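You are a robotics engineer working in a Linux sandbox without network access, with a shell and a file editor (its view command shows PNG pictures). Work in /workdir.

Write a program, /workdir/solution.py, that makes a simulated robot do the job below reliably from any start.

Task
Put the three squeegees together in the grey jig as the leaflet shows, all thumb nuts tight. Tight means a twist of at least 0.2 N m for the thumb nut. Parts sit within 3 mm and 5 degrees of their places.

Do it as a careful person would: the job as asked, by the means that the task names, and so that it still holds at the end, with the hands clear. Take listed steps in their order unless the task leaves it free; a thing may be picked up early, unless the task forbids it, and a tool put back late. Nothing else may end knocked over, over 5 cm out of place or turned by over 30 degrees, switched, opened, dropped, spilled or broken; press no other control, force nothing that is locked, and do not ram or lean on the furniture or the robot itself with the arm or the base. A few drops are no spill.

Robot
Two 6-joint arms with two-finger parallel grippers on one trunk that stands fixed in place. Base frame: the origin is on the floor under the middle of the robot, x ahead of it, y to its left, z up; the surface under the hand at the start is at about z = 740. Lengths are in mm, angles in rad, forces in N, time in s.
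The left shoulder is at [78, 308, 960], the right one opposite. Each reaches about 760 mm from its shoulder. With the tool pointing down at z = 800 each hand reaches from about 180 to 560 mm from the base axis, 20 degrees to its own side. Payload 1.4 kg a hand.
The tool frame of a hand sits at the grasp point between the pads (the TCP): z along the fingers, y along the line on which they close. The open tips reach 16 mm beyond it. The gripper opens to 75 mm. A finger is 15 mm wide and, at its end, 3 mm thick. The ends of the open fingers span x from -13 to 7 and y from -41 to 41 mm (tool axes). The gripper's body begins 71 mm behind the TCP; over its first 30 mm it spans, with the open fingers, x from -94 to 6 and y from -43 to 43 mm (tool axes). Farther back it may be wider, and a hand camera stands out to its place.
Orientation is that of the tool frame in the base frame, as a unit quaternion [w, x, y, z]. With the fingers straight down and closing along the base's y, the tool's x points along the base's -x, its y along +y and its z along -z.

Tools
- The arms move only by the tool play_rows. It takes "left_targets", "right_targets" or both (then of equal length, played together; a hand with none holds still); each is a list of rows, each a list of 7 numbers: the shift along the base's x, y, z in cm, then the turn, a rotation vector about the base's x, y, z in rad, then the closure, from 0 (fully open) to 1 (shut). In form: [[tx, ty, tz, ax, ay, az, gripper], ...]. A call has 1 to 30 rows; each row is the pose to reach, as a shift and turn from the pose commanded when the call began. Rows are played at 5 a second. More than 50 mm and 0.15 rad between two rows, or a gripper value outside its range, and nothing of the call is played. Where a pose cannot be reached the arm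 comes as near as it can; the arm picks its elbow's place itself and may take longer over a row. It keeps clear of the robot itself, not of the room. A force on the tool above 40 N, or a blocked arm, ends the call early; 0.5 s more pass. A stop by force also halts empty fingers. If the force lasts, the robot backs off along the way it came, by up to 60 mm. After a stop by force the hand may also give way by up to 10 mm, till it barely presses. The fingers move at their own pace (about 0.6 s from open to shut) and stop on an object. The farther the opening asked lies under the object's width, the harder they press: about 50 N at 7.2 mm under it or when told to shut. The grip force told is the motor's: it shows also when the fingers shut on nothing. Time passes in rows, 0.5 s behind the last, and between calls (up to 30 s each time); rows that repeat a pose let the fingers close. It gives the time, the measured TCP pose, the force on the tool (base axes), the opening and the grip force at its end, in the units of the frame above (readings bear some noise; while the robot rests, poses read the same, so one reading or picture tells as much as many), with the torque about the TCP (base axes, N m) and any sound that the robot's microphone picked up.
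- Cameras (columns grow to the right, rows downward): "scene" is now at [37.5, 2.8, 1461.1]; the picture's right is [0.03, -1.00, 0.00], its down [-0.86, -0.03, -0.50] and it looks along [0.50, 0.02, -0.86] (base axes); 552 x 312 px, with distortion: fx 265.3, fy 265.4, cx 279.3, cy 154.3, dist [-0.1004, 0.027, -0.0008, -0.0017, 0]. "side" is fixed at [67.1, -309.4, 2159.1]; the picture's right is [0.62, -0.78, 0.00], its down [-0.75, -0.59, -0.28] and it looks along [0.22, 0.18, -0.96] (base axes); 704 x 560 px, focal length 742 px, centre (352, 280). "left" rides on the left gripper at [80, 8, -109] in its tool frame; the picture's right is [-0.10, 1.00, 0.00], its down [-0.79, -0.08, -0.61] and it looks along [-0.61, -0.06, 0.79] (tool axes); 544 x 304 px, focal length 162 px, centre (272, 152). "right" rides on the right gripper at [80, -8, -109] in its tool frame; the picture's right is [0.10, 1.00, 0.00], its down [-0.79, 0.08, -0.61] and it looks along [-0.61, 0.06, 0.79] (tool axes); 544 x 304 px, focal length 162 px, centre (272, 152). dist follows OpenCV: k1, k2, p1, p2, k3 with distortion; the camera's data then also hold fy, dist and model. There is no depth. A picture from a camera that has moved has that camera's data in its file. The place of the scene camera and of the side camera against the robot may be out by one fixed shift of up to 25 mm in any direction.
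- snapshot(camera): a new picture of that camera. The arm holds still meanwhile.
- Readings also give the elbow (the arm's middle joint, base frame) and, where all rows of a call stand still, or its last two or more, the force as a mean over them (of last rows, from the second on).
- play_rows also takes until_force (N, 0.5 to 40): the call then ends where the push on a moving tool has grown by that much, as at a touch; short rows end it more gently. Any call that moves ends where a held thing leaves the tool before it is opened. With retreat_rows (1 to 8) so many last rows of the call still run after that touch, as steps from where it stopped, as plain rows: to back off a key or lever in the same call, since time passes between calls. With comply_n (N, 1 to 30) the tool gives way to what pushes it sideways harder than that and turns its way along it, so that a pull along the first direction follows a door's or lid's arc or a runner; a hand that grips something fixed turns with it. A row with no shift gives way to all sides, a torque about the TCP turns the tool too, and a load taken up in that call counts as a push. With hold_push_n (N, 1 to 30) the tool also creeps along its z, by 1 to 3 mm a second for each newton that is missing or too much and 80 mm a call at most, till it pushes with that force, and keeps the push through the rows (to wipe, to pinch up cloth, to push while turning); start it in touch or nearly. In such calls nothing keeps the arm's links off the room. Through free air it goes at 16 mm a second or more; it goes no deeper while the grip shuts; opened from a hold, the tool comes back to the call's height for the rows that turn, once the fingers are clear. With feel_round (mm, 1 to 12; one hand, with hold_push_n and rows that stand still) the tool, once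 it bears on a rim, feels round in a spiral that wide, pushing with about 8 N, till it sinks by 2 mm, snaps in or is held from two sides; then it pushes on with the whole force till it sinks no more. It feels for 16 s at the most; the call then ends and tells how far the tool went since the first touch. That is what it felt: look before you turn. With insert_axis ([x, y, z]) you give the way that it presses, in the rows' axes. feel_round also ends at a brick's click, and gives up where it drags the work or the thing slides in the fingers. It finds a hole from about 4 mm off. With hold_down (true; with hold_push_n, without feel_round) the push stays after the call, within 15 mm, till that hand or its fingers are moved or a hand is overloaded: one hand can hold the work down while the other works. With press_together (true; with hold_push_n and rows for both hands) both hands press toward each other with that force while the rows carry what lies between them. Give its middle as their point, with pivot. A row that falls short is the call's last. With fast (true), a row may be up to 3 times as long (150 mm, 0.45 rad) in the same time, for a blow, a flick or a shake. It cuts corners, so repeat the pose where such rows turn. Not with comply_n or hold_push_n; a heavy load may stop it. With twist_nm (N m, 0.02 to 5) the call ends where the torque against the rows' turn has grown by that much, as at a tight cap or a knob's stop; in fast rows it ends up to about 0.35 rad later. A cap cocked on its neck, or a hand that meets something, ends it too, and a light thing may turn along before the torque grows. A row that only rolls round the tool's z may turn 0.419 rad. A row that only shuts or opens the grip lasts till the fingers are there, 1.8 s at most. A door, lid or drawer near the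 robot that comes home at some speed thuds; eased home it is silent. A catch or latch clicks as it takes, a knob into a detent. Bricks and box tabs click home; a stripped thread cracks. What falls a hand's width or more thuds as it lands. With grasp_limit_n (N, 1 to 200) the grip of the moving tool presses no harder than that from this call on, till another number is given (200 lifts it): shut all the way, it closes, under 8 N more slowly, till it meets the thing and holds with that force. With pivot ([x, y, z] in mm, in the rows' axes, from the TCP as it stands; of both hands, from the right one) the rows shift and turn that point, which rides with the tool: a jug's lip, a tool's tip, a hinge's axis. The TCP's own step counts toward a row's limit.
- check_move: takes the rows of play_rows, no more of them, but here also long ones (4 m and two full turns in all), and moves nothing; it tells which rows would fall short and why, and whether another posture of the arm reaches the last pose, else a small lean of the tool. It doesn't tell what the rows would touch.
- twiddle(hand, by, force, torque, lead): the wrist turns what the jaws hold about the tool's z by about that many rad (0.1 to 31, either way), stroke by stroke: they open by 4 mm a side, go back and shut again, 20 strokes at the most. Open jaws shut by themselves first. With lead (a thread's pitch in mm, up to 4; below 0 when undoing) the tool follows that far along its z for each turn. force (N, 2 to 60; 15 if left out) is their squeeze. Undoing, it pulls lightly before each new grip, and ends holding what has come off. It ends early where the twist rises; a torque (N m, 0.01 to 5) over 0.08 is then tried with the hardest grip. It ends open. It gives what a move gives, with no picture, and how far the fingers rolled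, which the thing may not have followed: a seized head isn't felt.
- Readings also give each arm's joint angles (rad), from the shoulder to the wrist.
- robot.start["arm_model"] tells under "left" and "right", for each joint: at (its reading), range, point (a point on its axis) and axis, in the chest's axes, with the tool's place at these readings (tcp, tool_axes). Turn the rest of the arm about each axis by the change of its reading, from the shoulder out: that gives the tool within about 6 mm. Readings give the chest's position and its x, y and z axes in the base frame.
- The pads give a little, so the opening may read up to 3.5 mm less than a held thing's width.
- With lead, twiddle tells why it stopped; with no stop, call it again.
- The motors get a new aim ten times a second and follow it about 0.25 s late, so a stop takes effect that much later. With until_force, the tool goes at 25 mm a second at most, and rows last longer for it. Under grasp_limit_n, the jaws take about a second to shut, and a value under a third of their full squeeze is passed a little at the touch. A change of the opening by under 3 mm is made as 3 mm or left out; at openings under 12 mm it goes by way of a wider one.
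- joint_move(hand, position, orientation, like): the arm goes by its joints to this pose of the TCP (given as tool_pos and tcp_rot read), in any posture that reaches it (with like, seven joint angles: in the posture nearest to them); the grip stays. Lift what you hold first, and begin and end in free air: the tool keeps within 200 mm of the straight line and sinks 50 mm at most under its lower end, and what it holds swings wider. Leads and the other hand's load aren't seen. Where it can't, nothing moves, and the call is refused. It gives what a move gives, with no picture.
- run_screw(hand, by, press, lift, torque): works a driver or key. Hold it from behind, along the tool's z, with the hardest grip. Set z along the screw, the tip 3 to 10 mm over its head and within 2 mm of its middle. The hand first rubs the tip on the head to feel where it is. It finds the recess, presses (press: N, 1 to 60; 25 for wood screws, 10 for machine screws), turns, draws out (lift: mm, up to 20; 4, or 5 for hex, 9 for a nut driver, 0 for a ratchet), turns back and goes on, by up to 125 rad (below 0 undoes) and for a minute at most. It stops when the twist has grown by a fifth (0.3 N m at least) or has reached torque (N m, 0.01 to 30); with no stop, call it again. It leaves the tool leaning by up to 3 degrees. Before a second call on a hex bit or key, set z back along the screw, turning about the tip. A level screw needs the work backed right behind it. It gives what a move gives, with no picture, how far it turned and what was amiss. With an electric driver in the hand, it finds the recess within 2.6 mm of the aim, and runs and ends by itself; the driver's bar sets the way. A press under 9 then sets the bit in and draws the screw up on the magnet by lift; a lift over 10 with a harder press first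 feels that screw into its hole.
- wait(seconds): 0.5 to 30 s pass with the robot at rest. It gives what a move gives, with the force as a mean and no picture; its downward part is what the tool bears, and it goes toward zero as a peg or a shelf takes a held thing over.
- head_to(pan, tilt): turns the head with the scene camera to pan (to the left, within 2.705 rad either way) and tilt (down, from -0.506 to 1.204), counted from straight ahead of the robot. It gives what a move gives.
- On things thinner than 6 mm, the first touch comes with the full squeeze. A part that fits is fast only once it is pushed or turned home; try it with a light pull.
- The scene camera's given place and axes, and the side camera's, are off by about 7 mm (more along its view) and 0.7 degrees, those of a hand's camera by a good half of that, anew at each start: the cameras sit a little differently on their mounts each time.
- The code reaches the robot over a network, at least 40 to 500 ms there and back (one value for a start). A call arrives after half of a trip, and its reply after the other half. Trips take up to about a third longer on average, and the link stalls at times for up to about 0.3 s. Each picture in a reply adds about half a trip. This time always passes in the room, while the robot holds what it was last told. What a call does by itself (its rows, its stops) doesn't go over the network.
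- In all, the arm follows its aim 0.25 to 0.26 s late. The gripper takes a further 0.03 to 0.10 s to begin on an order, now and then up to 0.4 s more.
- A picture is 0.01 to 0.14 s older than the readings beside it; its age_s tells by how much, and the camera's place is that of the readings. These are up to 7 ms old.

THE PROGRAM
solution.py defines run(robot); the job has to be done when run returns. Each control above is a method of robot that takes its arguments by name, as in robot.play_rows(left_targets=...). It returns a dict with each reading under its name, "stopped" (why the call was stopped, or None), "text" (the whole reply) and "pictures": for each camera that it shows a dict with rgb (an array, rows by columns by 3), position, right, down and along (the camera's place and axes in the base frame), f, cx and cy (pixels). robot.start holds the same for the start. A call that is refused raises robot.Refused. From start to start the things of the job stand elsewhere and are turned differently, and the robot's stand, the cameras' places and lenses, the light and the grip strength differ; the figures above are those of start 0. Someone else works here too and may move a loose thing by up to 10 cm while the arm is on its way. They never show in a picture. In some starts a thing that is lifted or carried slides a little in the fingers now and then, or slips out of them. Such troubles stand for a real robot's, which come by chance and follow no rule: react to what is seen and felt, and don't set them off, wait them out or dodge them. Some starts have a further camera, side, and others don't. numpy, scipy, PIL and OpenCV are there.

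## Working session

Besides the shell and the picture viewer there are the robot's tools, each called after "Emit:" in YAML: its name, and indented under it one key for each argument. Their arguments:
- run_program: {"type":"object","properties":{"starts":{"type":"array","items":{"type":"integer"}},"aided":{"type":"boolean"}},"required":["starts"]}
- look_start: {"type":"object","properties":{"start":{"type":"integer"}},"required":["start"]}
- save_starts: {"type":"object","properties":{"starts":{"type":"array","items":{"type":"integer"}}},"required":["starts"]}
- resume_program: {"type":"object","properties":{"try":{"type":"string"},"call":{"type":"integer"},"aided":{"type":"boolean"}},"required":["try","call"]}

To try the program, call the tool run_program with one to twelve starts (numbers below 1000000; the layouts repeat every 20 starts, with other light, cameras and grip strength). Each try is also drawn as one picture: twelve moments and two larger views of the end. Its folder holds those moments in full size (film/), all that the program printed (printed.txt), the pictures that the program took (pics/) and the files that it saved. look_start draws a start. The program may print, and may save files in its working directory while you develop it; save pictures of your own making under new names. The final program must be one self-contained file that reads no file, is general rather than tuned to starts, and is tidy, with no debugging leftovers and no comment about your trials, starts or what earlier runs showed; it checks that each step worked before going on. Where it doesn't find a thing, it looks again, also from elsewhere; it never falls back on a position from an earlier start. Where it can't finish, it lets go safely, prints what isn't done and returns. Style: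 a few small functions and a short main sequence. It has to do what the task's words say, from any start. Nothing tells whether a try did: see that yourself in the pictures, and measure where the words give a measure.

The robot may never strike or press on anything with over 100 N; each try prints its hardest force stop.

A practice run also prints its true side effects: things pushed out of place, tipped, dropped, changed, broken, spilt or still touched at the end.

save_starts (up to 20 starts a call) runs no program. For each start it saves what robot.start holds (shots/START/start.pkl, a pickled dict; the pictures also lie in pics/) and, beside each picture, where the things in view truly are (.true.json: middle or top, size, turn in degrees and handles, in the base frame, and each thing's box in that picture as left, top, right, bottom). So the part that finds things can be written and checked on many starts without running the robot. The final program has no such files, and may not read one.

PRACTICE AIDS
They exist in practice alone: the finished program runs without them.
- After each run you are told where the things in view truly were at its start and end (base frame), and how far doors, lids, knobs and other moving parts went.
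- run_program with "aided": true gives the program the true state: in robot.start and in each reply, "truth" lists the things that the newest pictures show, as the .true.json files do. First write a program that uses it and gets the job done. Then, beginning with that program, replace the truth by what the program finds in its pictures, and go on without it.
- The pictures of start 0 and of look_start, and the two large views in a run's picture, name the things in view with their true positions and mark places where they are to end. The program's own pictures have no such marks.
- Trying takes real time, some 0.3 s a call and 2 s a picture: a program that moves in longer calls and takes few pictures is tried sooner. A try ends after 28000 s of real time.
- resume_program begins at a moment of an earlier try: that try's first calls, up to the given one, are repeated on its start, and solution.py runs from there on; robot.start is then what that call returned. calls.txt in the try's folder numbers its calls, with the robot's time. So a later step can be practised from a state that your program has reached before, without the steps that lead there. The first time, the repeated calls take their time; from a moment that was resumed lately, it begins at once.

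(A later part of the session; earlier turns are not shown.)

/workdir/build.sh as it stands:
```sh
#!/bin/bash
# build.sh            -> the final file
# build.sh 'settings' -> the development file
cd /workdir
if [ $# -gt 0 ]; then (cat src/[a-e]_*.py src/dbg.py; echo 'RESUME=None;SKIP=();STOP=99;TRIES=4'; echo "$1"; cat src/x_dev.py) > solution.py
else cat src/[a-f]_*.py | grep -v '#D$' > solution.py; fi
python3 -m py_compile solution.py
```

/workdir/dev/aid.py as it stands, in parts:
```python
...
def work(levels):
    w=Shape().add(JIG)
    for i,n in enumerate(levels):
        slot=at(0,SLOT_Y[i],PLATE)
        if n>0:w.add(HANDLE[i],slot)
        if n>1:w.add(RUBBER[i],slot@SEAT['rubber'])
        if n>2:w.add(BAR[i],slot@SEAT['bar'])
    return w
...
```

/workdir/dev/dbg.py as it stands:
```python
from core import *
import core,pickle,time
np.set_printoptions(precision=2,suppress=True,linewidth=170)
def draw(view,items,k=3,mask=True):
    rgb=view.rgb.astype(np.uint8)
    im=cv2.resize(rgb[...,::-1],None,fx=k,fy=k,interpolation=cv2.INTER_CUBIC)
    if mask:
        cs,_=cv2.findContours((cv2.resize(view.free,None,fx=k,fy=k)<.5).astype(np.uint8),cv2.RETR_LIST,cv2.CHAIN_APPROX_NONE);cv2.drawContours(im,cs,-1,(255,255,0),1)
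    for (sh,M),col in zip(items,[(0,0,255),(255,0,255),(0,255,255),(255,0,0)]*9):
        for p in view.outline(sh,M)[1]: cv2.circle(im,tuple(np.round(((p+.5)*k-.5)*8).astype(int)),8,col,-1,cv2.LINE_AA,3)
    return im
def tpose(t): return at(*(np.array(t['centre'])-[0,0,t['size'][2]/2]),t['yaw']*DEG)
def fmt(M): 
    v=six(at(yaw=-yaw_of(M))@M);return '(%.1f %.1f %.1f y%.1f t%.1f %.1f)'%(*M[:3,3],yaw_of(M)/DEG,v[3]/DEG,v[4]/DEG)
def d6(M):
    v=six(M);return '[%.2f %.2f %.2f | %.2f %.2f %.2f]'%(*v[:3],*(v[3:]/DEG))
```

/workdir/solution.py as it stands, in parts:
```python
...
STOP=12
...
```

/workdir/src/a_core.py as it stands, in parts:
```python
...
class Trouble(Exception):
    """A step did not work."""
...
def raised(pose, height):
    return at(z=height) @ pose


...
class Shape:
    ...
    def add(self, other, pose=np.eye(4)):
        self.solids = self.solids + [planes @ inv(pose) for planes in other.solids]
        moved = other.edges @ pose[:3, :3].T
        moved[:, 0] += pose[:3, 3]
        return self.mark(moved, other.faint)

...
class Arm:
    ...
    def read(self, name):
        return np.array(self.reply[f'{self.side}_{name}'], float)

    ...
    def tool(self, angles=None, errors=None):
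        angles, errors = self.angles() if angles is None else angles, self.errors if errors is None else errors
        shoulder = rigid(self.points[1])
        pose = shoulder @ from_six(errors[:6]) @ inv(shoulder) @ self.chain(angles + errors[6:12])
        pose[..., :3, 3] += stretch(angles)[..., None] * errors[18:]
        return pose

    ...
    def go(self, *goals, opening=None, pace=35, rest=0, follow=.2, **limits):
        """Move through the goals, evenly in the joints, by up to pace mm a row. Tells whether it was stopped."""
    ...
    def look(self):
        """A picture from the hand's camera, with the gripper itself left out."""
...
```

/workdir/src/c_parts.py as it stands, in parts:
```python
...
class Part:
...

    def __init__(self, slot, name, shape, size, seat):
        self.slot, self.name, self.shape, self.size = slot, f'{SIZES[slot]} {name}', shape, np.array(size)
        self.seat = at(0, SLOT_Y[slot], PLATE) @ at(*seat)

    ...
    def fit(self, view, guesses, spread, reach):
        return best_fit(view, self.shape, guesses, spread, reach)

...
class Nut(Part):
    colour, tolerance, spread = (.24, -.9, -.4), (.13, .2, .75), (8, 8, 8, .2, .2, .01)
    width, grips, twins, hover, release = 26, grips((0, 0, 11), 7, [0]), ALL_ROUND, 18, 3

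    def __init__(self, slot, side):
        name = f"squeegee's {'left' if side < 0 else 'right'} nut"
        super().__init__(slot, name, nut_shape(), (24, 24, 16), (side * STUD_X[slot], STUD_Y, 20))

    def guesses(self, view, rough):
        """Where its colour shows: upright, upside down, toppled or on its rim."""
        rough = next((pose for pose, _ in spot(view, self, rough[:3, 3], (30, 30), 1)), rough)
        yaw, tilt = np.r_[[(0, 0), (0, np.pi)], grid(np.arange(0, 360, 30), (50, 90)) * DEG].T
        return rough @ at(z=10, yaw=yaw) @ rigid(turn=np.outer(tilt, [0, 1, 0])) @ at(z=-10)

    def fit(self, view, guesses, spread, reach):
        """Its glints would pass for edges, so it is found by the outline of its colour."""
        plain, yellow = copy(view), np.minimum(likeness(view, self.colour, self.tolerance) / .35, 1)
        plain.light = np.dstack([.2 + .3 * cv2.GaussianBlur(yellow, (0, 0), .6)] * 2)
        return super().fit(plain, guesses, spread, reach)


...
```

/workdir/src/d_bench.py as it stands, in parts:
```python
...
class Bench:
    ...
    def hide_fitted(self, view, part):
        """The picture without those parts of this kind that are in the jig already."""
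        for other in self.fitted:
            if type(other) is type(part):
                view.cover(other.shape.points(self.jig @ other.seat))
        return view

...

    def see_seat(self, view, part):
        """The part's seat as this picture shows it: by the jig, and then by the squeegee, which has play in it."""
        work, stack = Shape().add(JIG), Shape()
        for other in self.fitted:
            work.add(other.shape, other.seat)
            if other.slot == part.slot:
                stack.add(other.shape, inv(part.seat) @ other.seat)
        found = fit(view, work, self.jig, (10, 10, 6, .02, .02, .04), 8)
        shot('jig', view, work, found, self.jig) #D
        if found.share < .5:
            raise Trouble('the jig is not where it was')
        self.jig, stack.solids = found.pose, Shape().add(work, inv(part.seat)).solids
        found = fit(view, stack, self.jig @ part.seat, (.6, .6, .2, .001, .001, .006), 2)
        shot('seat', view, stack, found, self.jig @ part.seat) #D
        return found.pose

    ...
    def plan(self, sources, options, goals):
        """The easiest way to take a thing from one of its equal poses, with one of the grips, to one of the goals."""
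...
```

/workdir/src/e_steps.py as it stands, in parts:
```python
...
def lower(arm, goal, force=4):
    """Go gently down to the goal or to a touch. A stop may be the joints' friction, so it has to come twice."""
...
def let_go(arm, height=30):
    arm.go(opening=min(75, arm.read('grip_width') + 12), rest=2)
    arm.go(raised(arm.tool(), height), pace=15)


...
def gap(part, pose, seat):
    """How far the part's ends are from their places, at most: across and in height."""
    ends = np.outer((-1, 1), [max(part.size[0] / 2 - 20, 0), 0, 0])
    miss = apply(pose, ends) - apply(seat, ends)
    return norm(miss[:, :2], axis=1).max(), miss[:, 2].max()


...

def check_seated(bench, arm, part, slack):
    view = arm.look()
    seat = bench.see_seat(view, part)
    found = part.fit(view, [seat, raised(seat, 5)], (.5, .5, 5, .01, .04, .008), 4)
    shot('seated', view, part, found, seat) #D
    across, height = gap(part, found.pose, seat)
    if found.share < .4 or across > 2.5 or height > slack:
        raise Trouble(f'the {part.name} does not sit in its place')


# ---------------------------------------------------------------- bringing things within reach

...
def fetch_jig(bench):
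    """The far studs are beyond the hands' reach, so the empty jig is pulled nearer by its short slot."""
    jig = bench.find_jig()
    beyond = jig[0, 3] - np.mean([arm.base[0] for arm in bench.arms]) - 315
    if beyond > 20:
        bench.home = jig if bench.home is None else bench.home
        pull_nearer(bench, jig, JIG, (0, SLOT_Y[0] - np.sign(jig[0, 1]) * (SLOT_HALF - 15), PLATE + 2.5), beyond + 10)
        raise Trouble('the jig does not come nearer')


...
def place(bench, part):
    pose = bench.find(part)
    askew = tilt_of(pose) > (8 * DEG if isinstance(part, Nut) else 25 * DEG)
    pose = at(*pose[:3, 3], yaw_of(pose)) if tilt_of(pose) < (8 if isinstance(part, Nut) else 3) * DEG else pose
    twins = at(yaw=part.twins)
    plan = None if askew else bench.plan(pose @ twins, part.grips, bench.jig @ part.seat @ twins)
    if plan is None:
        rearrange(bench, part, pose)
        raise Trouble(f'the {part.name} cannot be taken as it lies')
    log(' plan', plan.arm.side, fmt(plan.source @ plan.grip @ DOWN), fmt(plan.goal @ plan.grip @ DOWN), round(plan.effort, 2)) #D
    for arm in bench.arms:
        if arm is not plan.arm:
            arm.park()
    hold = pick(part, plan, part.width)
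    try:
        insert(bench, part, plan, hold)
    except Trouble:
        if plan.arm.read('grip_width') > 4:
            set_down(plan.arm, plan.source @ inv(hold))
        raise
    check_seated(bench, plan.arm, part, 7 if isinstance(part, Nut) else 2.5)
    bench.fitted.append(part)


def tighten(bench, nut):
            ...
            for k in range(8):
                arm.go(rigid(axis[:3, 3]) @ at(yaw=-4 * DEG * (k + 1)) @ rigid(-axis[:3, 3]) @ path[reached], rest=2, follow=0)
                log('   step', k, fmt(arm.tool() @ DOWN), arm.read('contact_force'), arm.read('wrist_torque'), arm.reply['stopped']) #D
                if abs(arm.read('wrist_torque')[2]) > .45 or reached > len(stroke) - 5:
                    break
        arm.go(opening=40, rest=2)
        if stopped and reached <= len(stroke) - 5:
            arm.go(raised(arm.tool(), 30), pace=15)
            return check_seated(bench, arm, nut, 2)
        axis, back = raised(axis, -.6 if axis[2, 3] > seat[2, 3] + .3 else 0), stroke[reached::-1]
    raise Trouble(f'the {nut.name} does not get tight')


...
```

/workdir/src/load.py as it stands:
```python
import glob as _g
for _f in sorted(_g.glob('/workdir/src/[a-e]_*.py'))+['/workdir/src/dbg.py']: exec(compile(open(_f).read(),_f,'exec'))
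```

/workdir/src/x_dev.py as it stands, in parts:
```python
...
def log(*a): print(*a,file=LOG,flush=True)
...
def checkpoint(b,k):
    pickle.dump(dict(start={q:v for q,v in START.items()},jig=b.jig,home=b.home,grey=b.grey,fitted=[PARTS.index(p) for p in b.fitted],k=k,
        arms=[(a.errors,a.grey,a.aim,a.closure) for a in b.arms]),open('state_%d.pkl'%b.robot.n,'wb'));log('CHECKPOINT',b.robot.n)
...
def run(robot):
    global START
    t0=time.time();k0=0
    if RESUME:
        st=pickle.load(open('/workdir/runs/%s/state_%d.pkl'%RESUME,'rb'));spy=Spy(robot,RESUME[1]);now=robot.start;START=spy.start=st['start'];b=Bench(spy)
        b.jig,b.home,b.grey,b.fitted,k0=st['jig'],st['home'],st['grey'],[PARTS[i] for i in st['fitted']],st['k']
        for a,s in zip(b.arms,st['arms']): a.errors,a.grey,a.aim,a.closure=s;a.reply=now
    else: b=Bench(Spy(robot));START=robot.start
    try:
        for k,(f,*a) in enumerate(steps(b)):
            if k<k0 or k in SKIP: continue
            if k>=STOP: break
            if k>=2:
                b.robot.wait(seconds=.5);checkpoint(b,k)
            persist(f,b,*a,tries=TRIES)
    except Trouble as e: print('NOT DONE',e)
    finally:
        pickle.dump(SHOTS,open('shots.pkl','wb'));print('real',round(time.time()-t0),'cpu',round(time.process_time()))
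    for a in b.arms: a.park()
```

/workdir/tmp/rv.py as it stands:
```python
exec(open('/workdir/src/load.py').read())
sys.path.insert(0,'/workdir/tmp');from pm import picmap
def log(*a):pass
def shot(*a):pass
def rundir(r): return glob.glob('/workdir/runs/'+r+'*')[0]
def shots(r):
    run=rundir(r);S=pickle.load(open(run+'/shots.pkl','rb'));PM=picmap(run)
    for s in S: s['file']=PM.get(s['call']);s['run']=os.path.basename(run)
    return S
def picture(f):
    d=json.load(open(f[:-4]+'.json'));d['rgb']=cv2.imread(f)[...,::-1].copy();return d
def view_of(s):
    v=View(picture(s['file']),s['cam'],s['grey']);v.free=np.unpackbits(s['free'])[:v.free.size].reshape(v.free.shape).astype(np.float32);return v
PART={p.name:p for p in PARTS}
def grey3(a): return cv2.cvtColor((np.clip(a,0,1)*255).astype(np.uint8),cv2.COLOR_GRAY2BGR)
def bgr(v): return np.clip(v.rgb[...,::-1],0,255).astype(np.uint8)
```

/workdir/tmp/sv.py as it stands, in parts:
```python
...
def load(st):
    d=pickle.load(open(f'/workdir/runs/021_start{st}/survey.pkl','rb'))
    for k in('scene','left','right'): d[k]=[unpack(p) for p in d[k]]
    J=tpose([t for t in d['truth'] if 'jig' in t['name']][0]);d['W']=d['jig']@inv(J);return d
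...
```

View /workdir/tmp/m0.png

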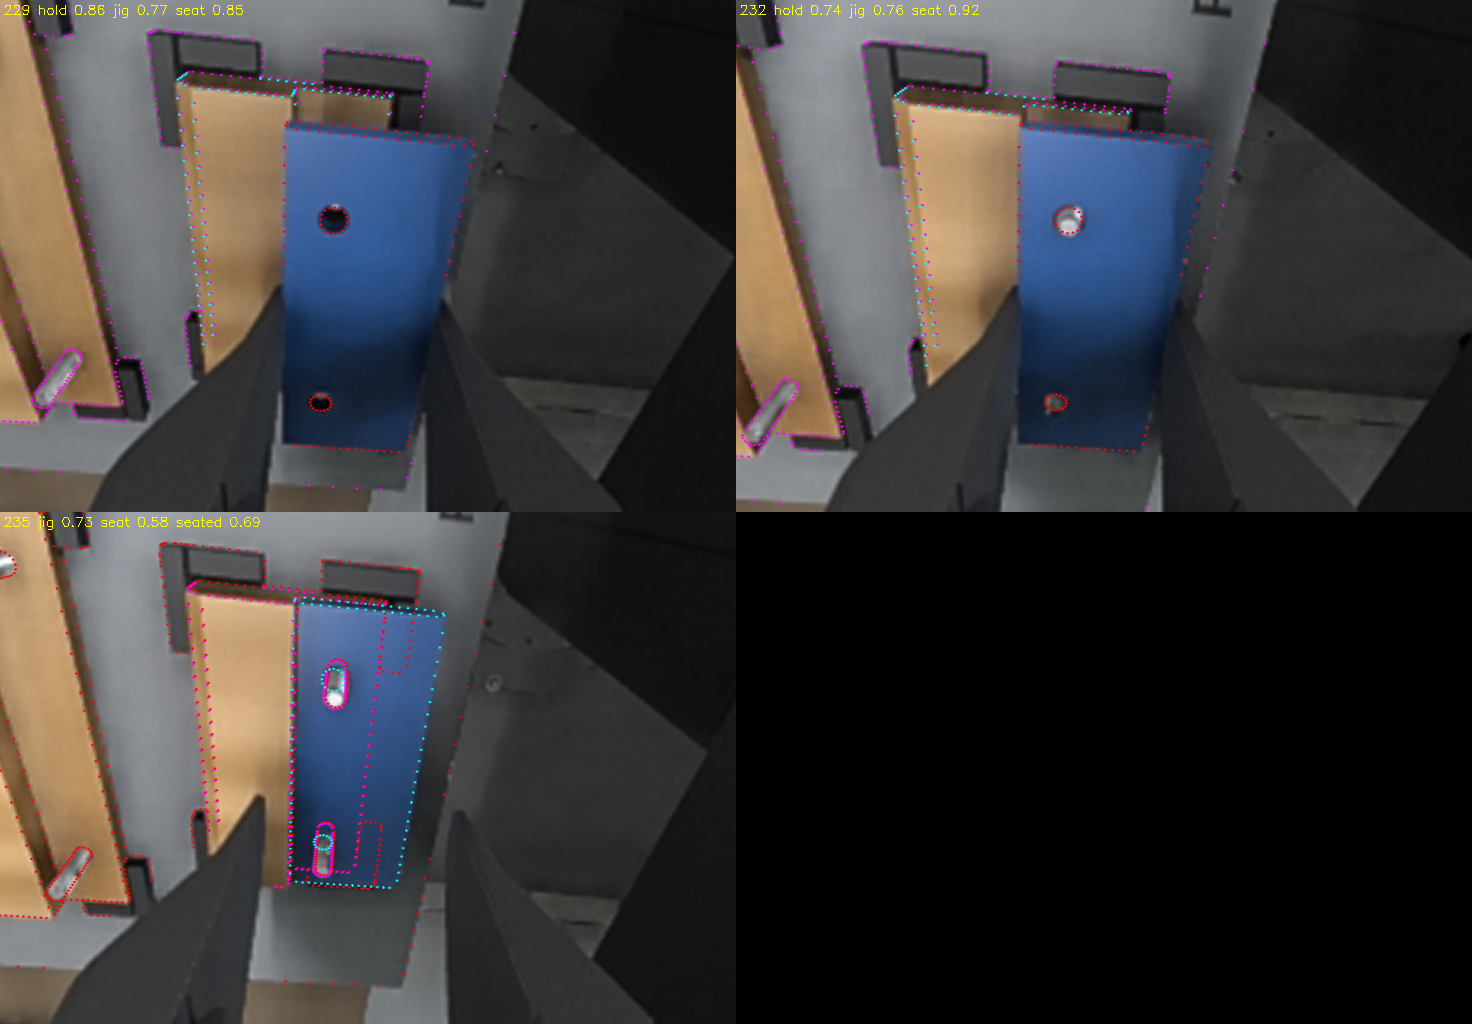

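```bash
cd /workdir; python3 - <<'EOF'
def sub(f,a,b):
    s=open(f).read();assert a in s,(f,a[:60]);open(f,'w').write(s.replace(a,b,1))
f='src/e_steps.py'
s=open(f).read()
i=s.index('def check_seated(');j=s.index('# ---------------------------------------------------------------- bringing')
s=s[:i]+'''def seen_gap(bench, arm, part):
    """The gap between a part that was let go and its seat."""
    view = arm.look()
    seat = bench.see_seat(view, part, [part])
    found = part.fit(view, [seat, raised(seat, 5)], (.5, .5, 5, .01, .04, .008), 4)
    shot('seated', view, part, found, seat) #D
    return gap(part, found.pose, seat) if found.share > .4 else (np.inf, np.inf)


def press_home(part, plan):
    """Press on a strip with the shut fingers. Tells how far above its seat it stays."""
    arm, touch = plan.arm, raised(plan.goal @ plan.grip, part.size[2] + 1)
    arm.go(raised(touch, 25), opening=0)
    lower(arm, raised(touch, -3), 6)
    height = (arm.tool() - touch)[2, 3]
    log('  pressed', round(height, 1)) #D
    let_go(arm)
    return height


def check_seated(bench, part, plan):
    across, height = seen_gap(bench, plan.arm, part)
    if isinstance(part, (Rubber, Bar)) and across < 2.5 and height > 2.5:
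        height = press_home(part, plan)
    if across > 2.5 or height > part.slack:
        raise Trouble(f'the {part.name} does not sit in its place')


'''+s[j:]
open(f,'w').write(s)
sub(f,"check_seated(bench, plan.arm, part, 7 if isinstance(part, Nut) else 2.5)","check_seated(bench, part, plan)")
sub(f,"return check_seated(bench, arm, nut, 2)","return log('  tight', seen_gap(bench, arm, nut))")
sub(f,"PLATE + 2.5), beyond + 10)","PLATE + 1), beyond + 10)")
f='src/d_bench.py'
sub(f,"def see_seat(self, view, part):","def see_seat(self, view, part, more=()):")
sub(f,"""        for other in self.fitted:
            work.add(other.shape, other.seat)""","""        for other in (*self.fitted, *more):
            work.add(other.shape, other.seat)""")
f='src/c_parts.py'
sub(f,"""    def __init__(self, slot, name, shape, size, seat):""","""    slack = 4

    def __init__(self, slot, name, shape, size, seat):""")
sub(f,"ALL_ROUND, 18, 3\n","ALL_ROUND, 18, 3\n    slack = 9\n")
EOF
./build.sh "RESUME=('026_start1',204);STOP=12"; tail -3 runs/026_start1/calls.txt; sed -n 203,206p runs/026_start1/calls.txt
```

```text
300 497.8 s play_rows
301 502.7 s play_rows
302 504.4 s play_rows
203 320.2 s snapshot
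204 321.9 s wait
205 326.8 s play_rows
206 328.1 s play_rows
```

Emit:
resume_program:
  try: "026_start1"
  call: 204

```text
start 1: the program ran to its end; ended at 663 s after 210 calls; force stops 0; side effects: none; picture: runs/027_start1/film.png
truly, at the start (base frame, mm): squeegee jig middle [450.0, 50.0, 752.0], turned -90.0 degrees; long squeegee handle middle [576.0, 360.0, 766.0], turned -95.0 degrees; orange squeegee rubber middle [587.0, -223.0, 760.0], turned -87.0 degrees; long clamp bar middle [384.0, -235.0, 759.0], turned -87.0 degrees; medium squeegee handle middle [489.0, 367.0, 766.0], turned -95.0 degrees; green squeegee rubber middle [519.0, -227.0, 760.0], turned -87.0 degrees; medium clamp bar middle [334.0, -238.0, 759.0], turned -87.0 degrees; short squeegee handle middle [402.0, 375.0, 766.0], turned -95.0 degrees; blue squeegee rubber middle [451.0, -231.0, 760.0], turned -87.0 degrees; short clamp bar middle [284.0, -241.0, 759.0], turned -87.0 degrees; thumb nut middle [367.0, 484.0, 757.0], turned 55.0 degrees; thumb nut middle [332.0, 377.0, 757.0], turned -73.0 degrees; thumb nut middle [495.0, 478.0, 757.0], turned -47.0 degrees; thumb nut middle [293.0, 330.0, 757.0], turned 109.0 degrees; thumb nut middle [396.0, 257.0, 757.0], turned 120.0 degrees; thumb nut middle [347.0, 246.0, 752.0], turned 173.0 degrees
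truly, at the end (base frame, mm): squeegee jig middle [375.0, 47.0, 752.0], turned -89.0 degrees; long squeegee handle middle [475.0, 49.0, 773.0], turned -89.0 degrees; orange squeegee rubber middle [452.0, 48.0, 768.0], turned -89.0 degrees; long clamp bar middle [461.0, 48.0, 774.0], turned -89.0 degrees; medium squeegee handle middle [379.0, 46.0, 773.0], turned -89.0 degrees; green squeegee rubber middle [356.0, 45.0, 768.0], turned -89.0 degrees; medium clamp bar middle [364.0, 46.0, 774.0], turned -89.0 degrees; short squeegee handle middle [285.0, 45.0, 773.0], turned -89.0 degrees; blue squeegee rubber middle [261.0, 45.0, 768.0], turned -89.0 degrees; short clamp bar middle [270.0, 45.0, 774.0], turned -89.0 degrees; thumb nut middle [367.0, 484.0, 757.0], turned 55.0 degrees; thumb nut middle [332.0, 377.0, 757.0], turned -73.0 degrees; thumb nut middle [495.0, 478.0, 757.0], turned -47.0 degrees; thumb nut middle [293.0, 330.0, 757.0], turned 109.0 degrees; thumb nut middle [396.0, 257.0, 757.0], turned 120.0 degrees; thumb nut middle [347.0, 246.0, 752.0], turned 173.0 degrees
real 279 cpu 17
```

```bash
cd /workdir; grep -v '^   ~.*\(jig\|seat \|hold\|pick\)' runs/027_start1/log.txt | cut -c1-150
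```

```text
CHECKPOINT 205
== place short rubber t 321.9
  spotted (456.0 -224.0 749.0 y93.0 t0.0 0.0) 0.89
   ~211 examine short rubber 0.99 [5.6 2.6 7.7 | -0.6 -0.8 -179.2] (453.1 -218.5 756.7 y-86.2 t0.5 -0.4)
 plan right (453.3 -220.5 771.7 y93.8 t-0.0 -0.0) (259.0 55.6 778.9 y91.5 t-0.3 -0.0) 0.11
  lowered [0.1 -0.2 -0.4 | 0.1 -0.1 0.2] [-1.5 -0.2  0. ] None
  gripped -0.4 41.0 [0.1 -0.0 0.5 | 0.1 -0.0 -0.0]
  line (0, 0) 2.97 43.6 [2.6 -0.8 43.6 | 0.4 -0.1 0.3]
  line (0, 0) 0.9 30.5 [-0.7 0.4 30.4 | 0.5 0.2 -0.2]
  line (0, 0) 0.11 29.8 [-0.2 -0.1 29.7 | 0.2 -0.2 -0.2]
  lowered [0.5 -0.8 3.0 | -0.3 0.0 0.1] [0.4 0.3 0.4] stopped in row 2 (right hand): the force on the tool changed by as much as was asked; the comman
  down 0.82 14.8
   ~233 seated short rubber 0.71 [0.6 0.6 2.9 | -0.1 -1.4 0.4] 
  lowered [-0.4 0.7 3.3 | 0.3 -0.2 0.0] [-0.2  1.   5. ] None
  pressed 0.3
CHECKPOINT 238
== place medium rubber t 376.1
  spotted (526.0 -218.0 749.0 y93.0 t0.0 0.0) 0.89
   ~244 examine medium rubber 0.99 [3.7 3.9 8.7 | -1.1 -1.6 -179.4] (521.9 -214.5 757.7 y-86.4 t1.0 -0.7)
 plan right (522.0 -216.5 772.7 y93.6 t-0.0 -0.0) (352.7 59.9 778.9 y91.5 t0.1 -0.3) 0.12
  lowered [-0.3 1.2 -0.2 | 0.2 0.0 0.1] [ 1.2  0.4 -0.4] None
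  gripped -0.2 41.0 [-0.3 0.3 0.3 | 0.2 0.0 -0.1]
  line (0, 0) 2.39 43.6 [-1.6 -1.6 43.4 | -0.3 -0.3 0.3]
  line (0, 0) 1.42 29.9 [-1.3 -0.5 29.8 | 0.1 0.1 0.2]
  line (0, 0) 1.47 28.8 [-0.1 -1.3 28.7 | -0.2 -0.1 0.1]
  line (0, 0) 0.52 29.0 [-0.7 0.1 29.0 | -0.1 0.1 0.1]
  line (0, 0) 0.91 29.7 [-0.7 0.6 29.5 | -0.1 0.2 0.1]
  lowered [-0.6 0.0 1.4 | 0.2 0.1 0.1] [-1.2  1.   0.3] None
  down 0.36 14.8
   ~267 seated medium rubber 0.79 [0.3 0.7 1.6 | -0.1 0.3 0.2] 
CHECKPOINT 268
== place long rubber t 422.4
  spotted (594.0 -214.0 749.0 y93.0 t0.0 0.0) 0.84
   ~274 examine long rubber 0.97 [4.4 3.6 10.2 | -1.1 -1.1 -179.3] (590.1 -209.8 759.2 y-86.3 t0.7 -0.7)
 pull right (615.5 -208.2 774.9 y3.7 t-0.0 -25.0)
   ~276 pull  1.0 [-1.8 -0.2 -0.6 | 0.8 -0.6 0.2] (589.8 -208.0 758.6 y-86.2 t0.8 -0.6)
  lowered [0.4 -0.5 0.6 | -0.0 -0.0 -0.2] [-0.4 -0.4 -0.2] None
  drag 0.11 [ 4.03 -0.33 -0.02] [2.5 0.3 1.1] [-2.43  0.19  0.04]
  drag 0.22 [3.04 0.32 1.15] [2.7 0.  1.4] [-4.27 -0.01 -0.62]
  drag 0.33 [ 4.27 -0.08  1.99] [ 1.9 -0.2  2.1] [-6.86  0.01 -1.76]
  drag 0.44 [4.32 0.08 1.71] [2.4 0.1 1.3] [-9.51 -0.08 -2.67]
  drag 0.56 [2.63 0.5  1.22] [3.2 0.3 3.4] [-11.13  -0.41  -3.34]
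  drag 0.67 [1.77 0.44 0.94] [3.7 0.6 3.8] [-12.24  -0.7   -3.8 ]
  drag 0.78 [ 1.7  -0.1   0.62] [ 3.  -0.1  3.6] [-13.28  -0.67  -4.09]
  drag 0.89 [-0.36 -0.68  0.28] [ 1.4 -0.4  2.7] [-13.06  -0.31  -4.27]
  drag 1.0 [-0.03 -0.22 -0.16] [2.9 0.3 3.5] [-13.05  -0.23  -4.16]
  drag 1.0 [-0.13 -0.23 -0.36] [1.6 0.4 2.5] [-12.97  -0.09  -3.96]
  drag 1.0 [-0.13 -0.23 -0.36] [ 2.4 -0.5  3.4] [-12.88   0.04  -3.76]
  drag 1.0 [-1.73  0.04 -0.16] [1.7 0.  2.1] [-11.83   0.02  -3.7 ]
TROUBLE the long rubber cannot be taken as it lies
== place long rubber t 464.1
  spotted (528.0 -214.0 749.0 y93.0 t0.0 0.0) 0.83
   ~297 examine long rubber 0.98 [3.2 1.3 9.6 | -0.8 -0.8 -179.3] (526.5 -210.9 758.6 y-86.3 t0.5 -0.5)
 plan right (526.8 -215.9 772.6 y93.7 t0.0 -15.0) (448.9 59.2 779.6 y91.5 t-0.0 -15.3) 0.56
  lowered [0.1 -0.7 0.5 | -0.1 -0.2 0.1] [0.6 0.1 1. ] None
  gripped 0.5 41.2 [0.5 0.2 0.5 | -0.0 -0.1 -0.2]
  line (0, 0) 2.1 42.6 [0.8 -1.4 42.5 | 0.1 -0.1 -0.3]
  line (0, 0) 0.98 30.2 [-1.1 0.2 29.8 | 0.0 -0.3 0.0]
  line (0, 0) 1.79 27.1 [0.6 -1.4 26.7 | -0.3 -0.3 -0.1]
  line (0, 0) 0.38 29.3 [-0.5 -0.1 29.2 | -0.1 -0.1 -0.1]
  lowered [1.0 0.0 1.5 | -0.1 -0.1 -0.0] [1.5 0.8 2. ] stopped in row 1 (right hand): the force on the tool changed by as much as was asked; the comma
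  down 0.87 14.6
   ~321 seated long rubber 0.84 [0.2 0.8 3.0 | -0.1 0.2 0.1] 
  lowered [1.4 -0.6 4.4 | -0.2 -0.1 0.0] [0.1 0.3 2.1] stopped in row 3 (right hand): the force on the tool changed by as much as was asked; the comma
  pressed 1.7
CHECKPOINT 327
== place short bar t 518.7
  spotted (288.0 -236.0 749.0 y93.0 t0.0 0.0) 0.92
   ~333 examine short bar 0.78 [7.2 1.9 6.7 | -0.0 0.5 0.8] (285.7 -228.9 755.7 y93.8 t-0.0 0.5)
 plan right (285.9 -230.9 770.7 y93.8 t-0.0 -0.0) (269.8 57.2 788.4 y91.4 t0.0 -0.3) 0.07
  lowered [0.1 0.6 -0.5 | 0.2 0.2 0.3] [-0.3 -1.   0.4] None
  gripped -0.5 20.9 [-0.2 0.8 0.4 | 0.2 0.2 -0.3]
  line (0, 0) 1.23 37.0 [0.2 0.9 36.7 | 0.2 0.7 0.4]
  line (0, 0) 0.57 21.9 [-0.2 0.4 21.9 | -0.1 0.1 -0.1]
  line (0, 0) 0.45 22.3 [-0.2 -0.4 22.1 | -0.1 -0.3 0.1]
  lowered [0.0 -0.4 0.8 | 0.1 0.2 -0.0] [-0.1 -1.   0.7] None
  down 0.35 7.1
   ~352 seated short bar 0.79 [-0.5 -0.2 -0.9 | -0.0 0.9 -0.3] 
CHECKPOINT 353
== place medium bar t 561.7
  spotted (338.0 -232.0 749.0 y93.0 t0.0 0.0) 0.89
   ~359 examine medium bar 0.79 [6.1 1.3 7.6 | -0.6 0.7 0.6] (336.4 -226.0 756.6 y93.6 t-0.6 0.7)
 plan right (336.5 -227.9 771.6 y93.6 t0.0 -0.0) (363.0 59.3 786.6 y91.3 t0.2 -0.3) 0.09
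  lowered [-0.2 -0.7 0.1 | 0.1 0.1 -0.2] [-1.  -0.3 -1. ] None
  gripped 0.1 20.9 [0.4 0.9 -0.2 | -0.1 -0.1 0.3]
  line (0, 0) 0.91 36.3 [0.2 0.4 35.5 | 0.1 -0.8 0.6]
  line (0, 0) 1.22 22.7 [-0.6 -1.0 22.5 | 0.0 -0.2 -0.0]
  line (0, 0) 0.54 23.0 [0.2 -0.4 22.9 | -0.0 0.2 -0.1]
  line (0, 0) 0.6 23.3 [0.5 -0.2 23.1 | 0.0 0.2 -0.1]
  line (0, 0) 0.59 23.3 [0.6 -0.2 23.1 | 0.0 0.2 -0.1]
  lowered [-0.1 0.3 1.1 | 0.0 0.2 -0.1] [ 1.4 -0.3 -0.4] None
  down 0.34 7.5
   ~382 seated medium bar 0.82 [0.0 -0.2 -0.9 | -0.1 0.6 -0.0] 
CHECKPOINT 383
== place long bar t 608.2
  spotted (390.0 -228.0 749.0 y93.0 t0.0 0.0) 0.83
   ~389 examine long bar 0.8 [5.2 3.4 7.5 | -0.6 0.8 0.6] (386.3 -223.0 756.5 y93.6 t-0.6 0.8)
 plan right (386.7 -228.0 770.6 y93.6 t-0.0 -15.0) (457.2 60.2 787.1 y91.7 t-0.1 -15.2) 0.62
  lowered [-0.4 0.5 0.7 | -0.0 0.1 -0.0] [0.2 0.2 0.7] None
  gripped 0.5 21.1 [-0.5 -0.4 -0.2 | 0.0 -0.1 -0.1]
  line (0, 0) 4.32 37.0 [3.0 3.0 36.9 | 0.3 0.0 0.1]
  line (0, 0) 1.46 22.7 [1.4 0.7 22.1 | 0.1 0.4 -0.0]
  line (0, 0) 2.36 19.6 [-1.9 0.6 19.4 | 0.4 0.1 -0.3]
  line (0, 0) 1.83 24.5 [-0.6 -1.7 24.2 | -0.2 -0.2 -0.0]
  line (0, 0) 1.79 22.6 [-1.6 0.1 22.2 | 0.1 0.3 0.0]
  lowered [0.5 -0.9 2.6 | -0.2 -0.2 0.1] [ 1.1 -0.3  1.5] None
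  down 0.62 8.1
   ~412 seated long bar 0.76 [-0.3 0.1 -0.8 | -0.0 0.1 -0.1] 
```

```bash
cd /workdir; python3 - <<'EOF'
s=open('src/x_dev.py').read()
s=s.replace("""            if k>=STOP: break
            if k>=2:
                b.robot.wait(seconds=.5);checkpoint(b,k)
""","""            if k>=2:
                b.robot.wait(seconds=.5);checkpoint(b,k)
            if k>=STOP: break
""")
open('src/x_dev.py','w').write(s)
EOF
sed -n '1,3p' runs/027_start1/calls.txt; grep -n '^38[2-4] ' runs/027_start1/calls.txt; ls runs/027_start1; ./build.sh "RESUME=('027_start1',383);STOP=16;TRIES=2"
```

```text
1 3.8 s play_rows
2 5.4 s head_to
3 5.7 s snapshot
382:382 608.5 s snapshot
383:383 610.3 s wait
384:384 615.2 s play_rows
calls.txt
film
film.png
log.txt
pics
printed.txt
shots.pkl
solution.py
state_205.pkl
state_238.pkl
state_268.pkl
state_327.pkl
state_353.pkl
state_383.pkl
```

Emit:
resume_program:
  try: "027_start1"
  call: 383

```text
start 1: the program ran to its end; ended at 1164 s after 238 calls; force stops 0; side effects: none; picture: runs/028_start1/film.png
truly, at the start (base frame, mm): squeegee jig middle [450.0, 50.0, 752.0], turned -90.0 degrees; long squeegee handle middle [576.0, 360.0, 766.0], turned -95.0 degrees; orange squeegee rubber middle [587.0, -223.0, 760.0], turned -87.0 degrees; long clamp bar middle [384.0, -235.0, 759.0], turned -87.0 degrees; medium squeegee handle middle [489.0, 367.0, 766.0], turned -95.0 degrees; green squeegee rubber middle [519.0, -227.0, 760.0], turned -87.0 degrees; medium clamp bar middle [334.0, -238.0, 759.0], turned -87.0 degrees; short squeegee handle middle [402.0, 375.0, 766.0], turned -95.0 degrees; blue squeegee rubber middle [451.0, -231.0, 760.0], turned -87.0 degrees; short clamp bar middle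 [284.0, -241.0, 759.0], turned -87.0 degrees; thumb nut middle [367.0, 484.0, 757.0], turned 55.0 degrees; thumb nut middle [332.0, 377.0, 757.0], turned -73.0 degrees; thumb nut middle [495.0, 478.0, 757.0], turned -47.0 degrees; thumb nut middle [293.0, 330.0, 757.0], turned 109.0 degrees; thumb nut middle [396.0, 257.0, 757.0], turned 120.0 degrees; thumb nut middle [347.0, 246.0, 752.0], turned 173.0 degrees
truly, at the end (base frame, mm): squeegee jig middle [375.0, 47.0, 752.0], turned -89.0 degrees; long squeegee handle middle [475.0, 49.0, 773.0], turned -89.0 degrees; orange squeegee rubber middle [451.0, 48.0, 768.0], turned -89.0 degrees; long clamp bar middle [461.0, 48.0, 774.0], turned -88.0 degrees; medium squeegee handle middle [379.0, 46.0, 773.0], turned -89.0 degrees; green squeegee rubber middle [356.0, 45.0, 768.0], turned -89.0 degrees; medium clamp bar middle [364.0, 46.0, 774.0], turned -89.0 degrees; short squeegee handle middle [285.0, 45.0, 773.0], turned -89.0 degrees; blue squeegee rubber middle [261.0, 44.0, 768.0], turned -89.0 degrees; short clamp bar middle [271.0, 44.0, 774.0], turned -89.0 degrees; thumb nut middle [269.0, 75.0, 785.0], turned -54.0 degrees; thumb nut middle [332.0, 377.0, 757.0], turned -73.0 degrees; thumb nut middle [270.0, 15.0, 785.0], turned 162.0 degrees; thumb nut middle [293.0, 330.0, 757.0], turned 109.0 degrees; thumb nut middle [396.0, 257.0, 757.0], turned 120.0 degrees; thumb nut middle [347.0, 246.0, 752.0], turned 173.0 degrees
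real 835 cpu 10
```

```bash
cd /workdir; sed -n '/nut t/,$p' runs/028_start1/log.txt | grep -v '^   ~.*\(jig\|seat \)' | cut -c1-175
```

```text
== place short squeegee's left nut t 656.8
  spotted (364.0 508.0 749.0 y0.0 t0.0 0.0) 0.75
   ~420 examine short squeegee's left nut 1.0 [-2.1 -6.3 3.3 | 6.0 -0.2 0.0] (361.9 501.7 752.3 y0.0 t6.0 -0.2)
 plan left (360.3 500.5 772.3 y40.0 t0.0 -0.0) (267.2 90.7 797.4 y-48.6 t0.1 0.2) 0.0
   ~422 pick short squeegee's left nut 0.92 [0.2 -0.9 -1.6 | -0.0 -0.0 0.0] 
   ~424 pick short squeegee's left nut 0.92 [0.1 0.8 0.6 | 0.0 -0.1 0.0] 
  lowered [0.5 0.4 0.9 | 0.0 0.2 -0.1] [-0.2  1.   0. ] None
  gripped 0.9 24.3 [0.2 -0.0 -0.2 | -0.0 -0.3 0.2]
   ~429 hold short squeegee's left nut 0.73 [0.1 0.5 0.8 | -0.3 -1.4 -0.0] 
  line (0, 0) 2.55 33.1 [-0.7 2.5 33.0 | -0.4 -1.4 -0.5]
   ~431 hold short squeegee's left nut 0.86 [0.7 0.6 0.2 | -0.3 -1.2 -0.0] 
  line (0, 0) 1.36 16.7 [1.1 0.7 16.7 | -0.1 -0.0 -0.1]
   ~433 hold short squeegee's left nut 0.86 [0.7 0.6 0.3 | -0.3 -1.8 -0.0] 
  line (0, 0) 1.11 16.9 [-0.8 0.9 16.9 | -0.1 -0.6 -0.0]
   ~435 hold short squeegee's left nut 0.83 [1.0 0.5 -0.1 | -0.3 -1.3 -0.0] 
  line (0, 0) 1.32 17.7 [1.1 0.0 17.7 | 0.1 -0.2 -0.3]
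   ~437 hold short squeegee's left nut 0.86 [0.8 0.5 0.1 | -0.3 -1.5 -0.0] 
  line (0, 0) 0.81 17.5 [-0.8 -0.3 17.5 | 0.1 0.0 -0.2]
  lowered [-0.9 0.7 3.5 | 0.2 -0.0 0.1] [ 0.  -1.1  2.8] stopped in row 2 (left hand): the force on the tool changed by as much as was asked; the commanded pose now lies on th
   ~442 hold short squeegee's left nut 0.68 [1.3 0.6 -0.6 | -0.2 0.5 0.0] 
  down 1.17 4.6
   ~445 seated short squeegee's left nut 0.83 [-0.2 0.6 5.7 | -0.1 -2.4 -0.0] 
CHECKPOINT 446
== tighten short squeegee's left nut t 704.6
  lowered [-0.6 -0.5 0.0 | -0.1 -0.2 0.0] [-0.9 -0.2  0.1] None
  stroke 0 30 31 [-1.48  0.25 -0.67] [0.2 0.3 2.3] [-0.01  0.02 -0.01] 24.5 None
  stroke 1 30 31 [-0.69  0.25 -0.06] [-0.4  0.7  1.3] [-0.2  -0.1   0.01] 24.7 None
  stroke 2 30 31 [-0.69  0.37 -0.36] [0.5 0.3 0.6] [-0.02  0.01  0.  ] 24.9 None
  stroke 3 30 31 [-0.78  0.37 -0.06] [ 0.6  0.4 -0.2] [0.01 0.02 0.05] 24.5 None
  stroke 4 30 31 [-0.99  0.18 -0.08] [-0.2  1.7 -0.2] [-0.05 -0.01  0.01] 24.9 None
  stroke 5 30 31 [-0.89  0.29 -0.06] [ 0.6 -0.7 -1. ] [0.03 0.02 0.07] 24.3 None
  stroke 6 30 31 [-0.79  0.4  -0.26] [-0.4  0.4  0.4] [-0.01  0.01  0.04] 24.9 None
  stroke 7 30 31 [-1.28  0.1  -0.45] [-1.8  1.1  0. ] [-0.08  0.    0.01] 24.3 None
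  stroke 8 30 31 [-0.68  0.2   0.15] [ 0.2  0.1 -1. ] [-0.03 -0.02  0.02] 24.9 None
  stroke 9 22 31 [-1.3   0.12  0.22] [0.4 0.1 0.5] [ 0.   -0.05 -0.07] 24.3 stopped in row 3 (left hand): the torque grew by the amount asked; the commanded pose is now the me
   step 0 (267.1 90.6 797.3 y-99.6 t-0.2 -9.9) [1.2 0.6 0.1] [0.01 0.03 0.38] None
   step 1 (267.6 90.5 797.1 y-103.2 t-0.4 -10.2) [-0.8  0.4 -0.1] [0.02 0.01 0.5 ] None
   ~515 seated short squeegee's left nut 0.92 [-0.2 -0.1 -0.6 | 0.1 -3.2 0.0] 
  tight (np.float64(0.23276729299906893), np.float64(-0.6338910234566129))
CHECKPOINT 516
== place short squeegee's right nut t 902.5
  spotted (494.0 502.0 749.0 y0.0 t0.0 0.0) 0.74
   ~522 examine short squeegee's right nut 0.98 [-2.8 -3.9 3.4 | 5.2 -3.9 -0.0] (491.2 498.1 752.4 y-0.2 t5.2 -3.9)
 plan left (490.8 496.1 772.4 y79.8 t0.0 -0.0) (267.0 26.8 796.2 y-48.2 t-0.1 0.0) 0.03
   ~524 pick short squeegee's right nut 0.94 [-1.8 0.3 0.1 | 0.1 -0.2 -0.0] 
   ~526 pick short squeegee's right nut 0.86 [-1.5 -0.6 0.2 | 0.1 -0.1 0.0] 
   ~528 pick short squeegee's right nut 0.89 [-0.1 0.1 -0.6 | 0.1 -0.1 0.0] 
  lowered [0.4 -0.3 1.2 | -0.1 0.3 0.2] [ 0.1 -1.1  0.7] None
  gripped 1.2 24.5 [-0.0 0.3 -0.2 | 0.0 0.1 -0.1]
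   ~534 hold short squeegee's right nut 0.62 [1.6 0.6 -0.6 | -0.3 2.5 0.0] 
  line (0, 0) 2.29 30.4 [2.2 -0.9 30.4 | -0.3 2.7 0.6]
   ~536 hold short squeegee's right nut 0.59 [2.0 0.2 -1.2 | -0.1 4.8 0.0] 
  line (0, 0) 0.21 16.4 [0.3 0.0 16.4 | 0.3 2.7 0.6]
  lowered [0.6 0.6 2.8 | -0.0 0.1 -0.1] [-0.6  1.1  0. ] stopped in row 2 (left hand): the force on the tool changed by as much as was asked; the commanded pose now lies on th
   ~539 hold short squeegee's right nut 0.65 [1.8 0.6 -0.6 | -0.2 2.9 0.0] 
  down 0.63 5.9
   ~542 seated short squeegee's right nut 0.81 [0.1 -0.3 6.5 | 0.2 0.8 -0.0] 
CHECKPOINT 543
== tighten short squeegee's right nut t 947.0
  lowered [-0.0 0.3 0.2 | -0.1 -0.2 0.3] [0.5 0.  0.7] None
  stroke 0 30 31 [-1.17  0.44 -0.17] [ 0.7 -1.5  0.3] [-0.08 -0.04  0.04] 24.9 None
  stroke 1 30 31 [0.22 0.56 0.24] [-0.3 -0.5 -0.3] [-0.07 -0.07  0.04] 24.5 None
  stroke 2 30 31 [-0.87  0.36 -0.47] [-0.7  1.3  0.4] [-0.09 -0.08  0.05] 24.7 None
  stroke 3 30 31 [ 0.12  0.98 -0.07] [-1.7  1.6  0.3] [-0.08 -0.02  0.05] 24.5 None
  stroke 4 30 31 [-0.37  0.78  0.33] [-0.5 -0.1 -0.1] [-0.09 -0.07  0.05] 24.7 None
  stroke 5 30 31 [-0.86  0.07  0.33] [-0.1  1.9  0.3] [-0.05 -0.04  0.05] 24.7 None
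  stroke 6 30 31 [-1.06  0.2  -0.89] [1.3 0.5 0.4] [-0.1  -0.08  0.05] 24.5 None
  stroke 7 30 31 [-0.46  0.08  0.53] [-0.3 -0.2  1.5] [-0.14 -0.15  0.  ] 24.9 None
  stroke 8 30 31 [-0.35 -0.12  0.22] [-0.2  2.4  0.3] [-0.04  0.03  0.05] 24.5 None
  stroke 9 21 31 [-1.16 -1.69  0.36] [ 0.4 -0.4 -0.2] [-0.13  0.   -0.22] 24.9 stopped in row 3 (left hand): the torque grew by the amount asked; the commanded pose is now the
   step 0 (269.9 29.0 795.9 y-101.5 t-0.2 -10.1) [-0.6 -0.6 -1. ] [ 0.01  0.01 -0.07] None
   step 1 (268.7 29.4 795.6 y-103.4 t-0.2 -10.1) [-0.3 -1.7  0. ] [0.08 0.   0.11] None
   step 2 (269.0 29.2 795.5 y-106.9 t-0.3 -10.3) [-0.6 -0.3  1.7] [ 0.02 -0.08  0.2 ] None
   step 3 (269.2 28.7 795.4 y-111.5 t-0.2 -10.4) [-0.4 -0.7  0.3] [0.08 0.03 0.12] None
   step 4 (269.1 28.3 795.3 y-114.6 t-0.4 -10.6) [-1.8 -0.5  0.6] [ 0.   -0.05  0.22] None
   step 5 (268.4 27.5 795.6 y-118.1 t-0.6 -10.6) [-1.1 -1.5 -0.2] [-0.01 -0.01  0.36] None
   step 6 (268.6 27.5 795.8 y-121.5 t-0.7 -10.5) [-1.1 -1.3  0.5] [-0.07 -0.06  0.44] None
   step 7 (268.5 27.7 795.7 y-125.4 t-0.6 -10.7) [-2.7 -1.  -0.8] [-0.03 -0.08  0.47] None
   ~618 seated short squeegee's right nut 0.83 [-0.1 -0.2 0.5 | 0.1 -1.6 0.0] 
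  tight (np.float64(0.18184263247552213), np.float64(0.49488193405693437))
CHECKPOINT 619
```

```bash
cd /workdir; ls runs/026_start1/pics | head -30 | tr '\n' ' '; python3 - <<'EOF'
import cv2,glob,numpy as np,json
exec(open('/workdir/tmp/rv.py').read())
# hand views that see the leaflet
best=[]
for f in sorted(glob.glob('/workdir/runs/02[4567]_start*/pics/*_left.png')+glob.glob('/workdir/runs/02[4567]_start*/pics/*_right.png'))[:400]:
    d=json.load(open(f[:-4]+'.json'))
    best.append((d['position'][0]+300*d['along'][0]-abs(d['position'][1]),f))
best.sort(reverse=True);print(best[:4])
a=cv2.imread('/workdir/shots/1/pics/000_scene.png') if glob.glob('/workdir/shots/1/pics/000_scene.png') else cv2.imread(glob.glob('/workdir/shots/1/pics/*scene*.png')[0])
ims=[cv2.resize(a[0:110,180:380],None,fx=5,fy=5,interpolation=cv2.INTER_CUBIC),cv2.resize(cv2.imread(best[0][1]),(1000,559),interpolation=cv2.INTER_CUBIC)]
cv2.imwrite('tmp/m.png',np.vstack(ims))
EOF
```

```text
000_left.json 000_left.png 000_right.json 000_right.png 000_scene.json 000_scene.png 000_side.json 000_side.png 004_scene.json 004_scene.png 006_left.json 006_left.png 009_left.json 009_left.png 011_left.json 011_left.png 014_left.json 014_left.png 016_left.json 016_left.png 019_left.json 019_left.png 021_left.json 021_left.png 024_left.json 024_left.png 027_left.json 027_left.png 029_left.json 029_left.png [(604.65, '/workdir/runs/024_start0/pics/066_right.png'), (571.48, '/workdir/runs/025_start2/pics/024_left.png'), (569.29, '/workdir/runs/026_start1/pics/024_left.png'), (567.73, '/workdir/runs/025_start18/pics/065_right.png')]
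```

View /workdir/tmp/m.png

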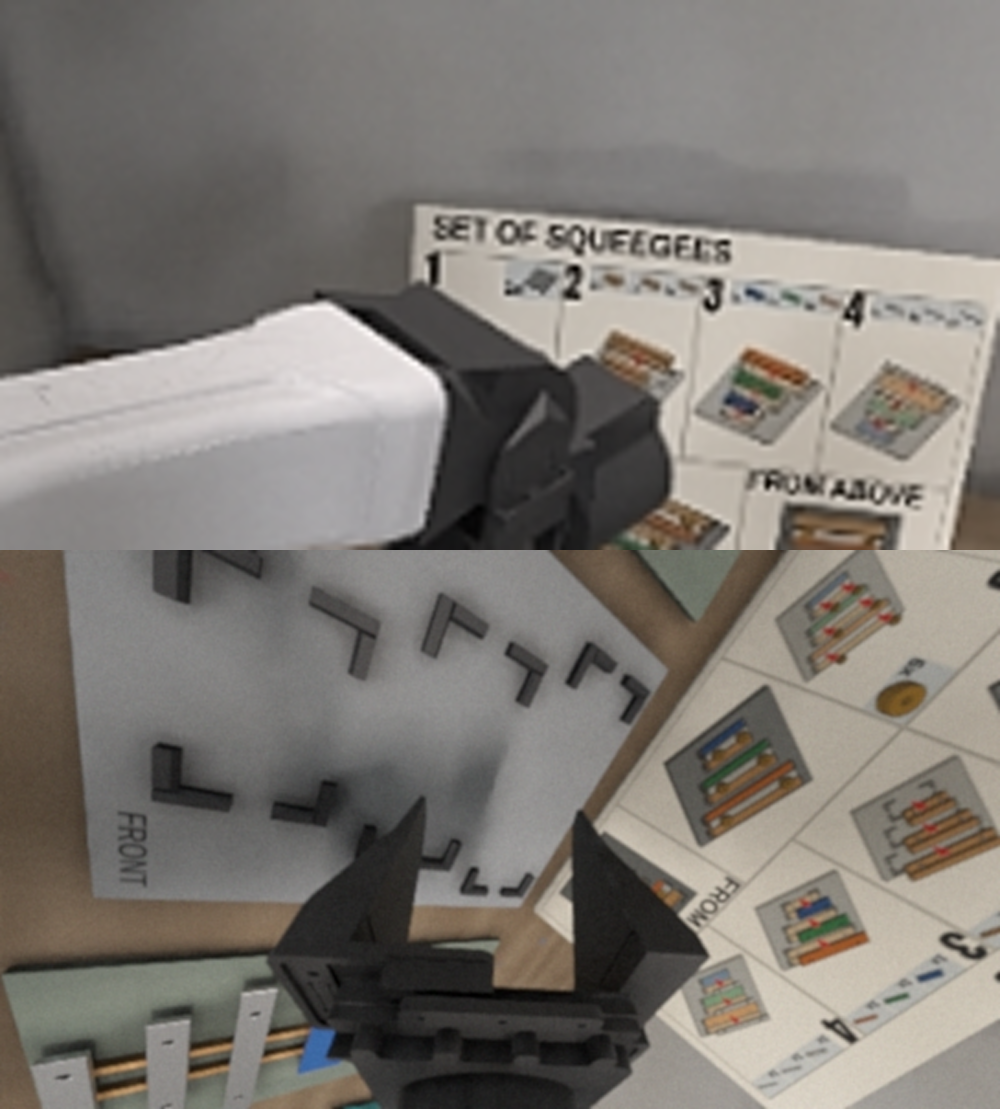

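```bash
cd /workdir; python3 tmp/sh.py 028 422 424 429 437 442 445 528 534 536 539 542 618 k=4.2 c=4 crop=232,88,316,172
```

```text
12
```

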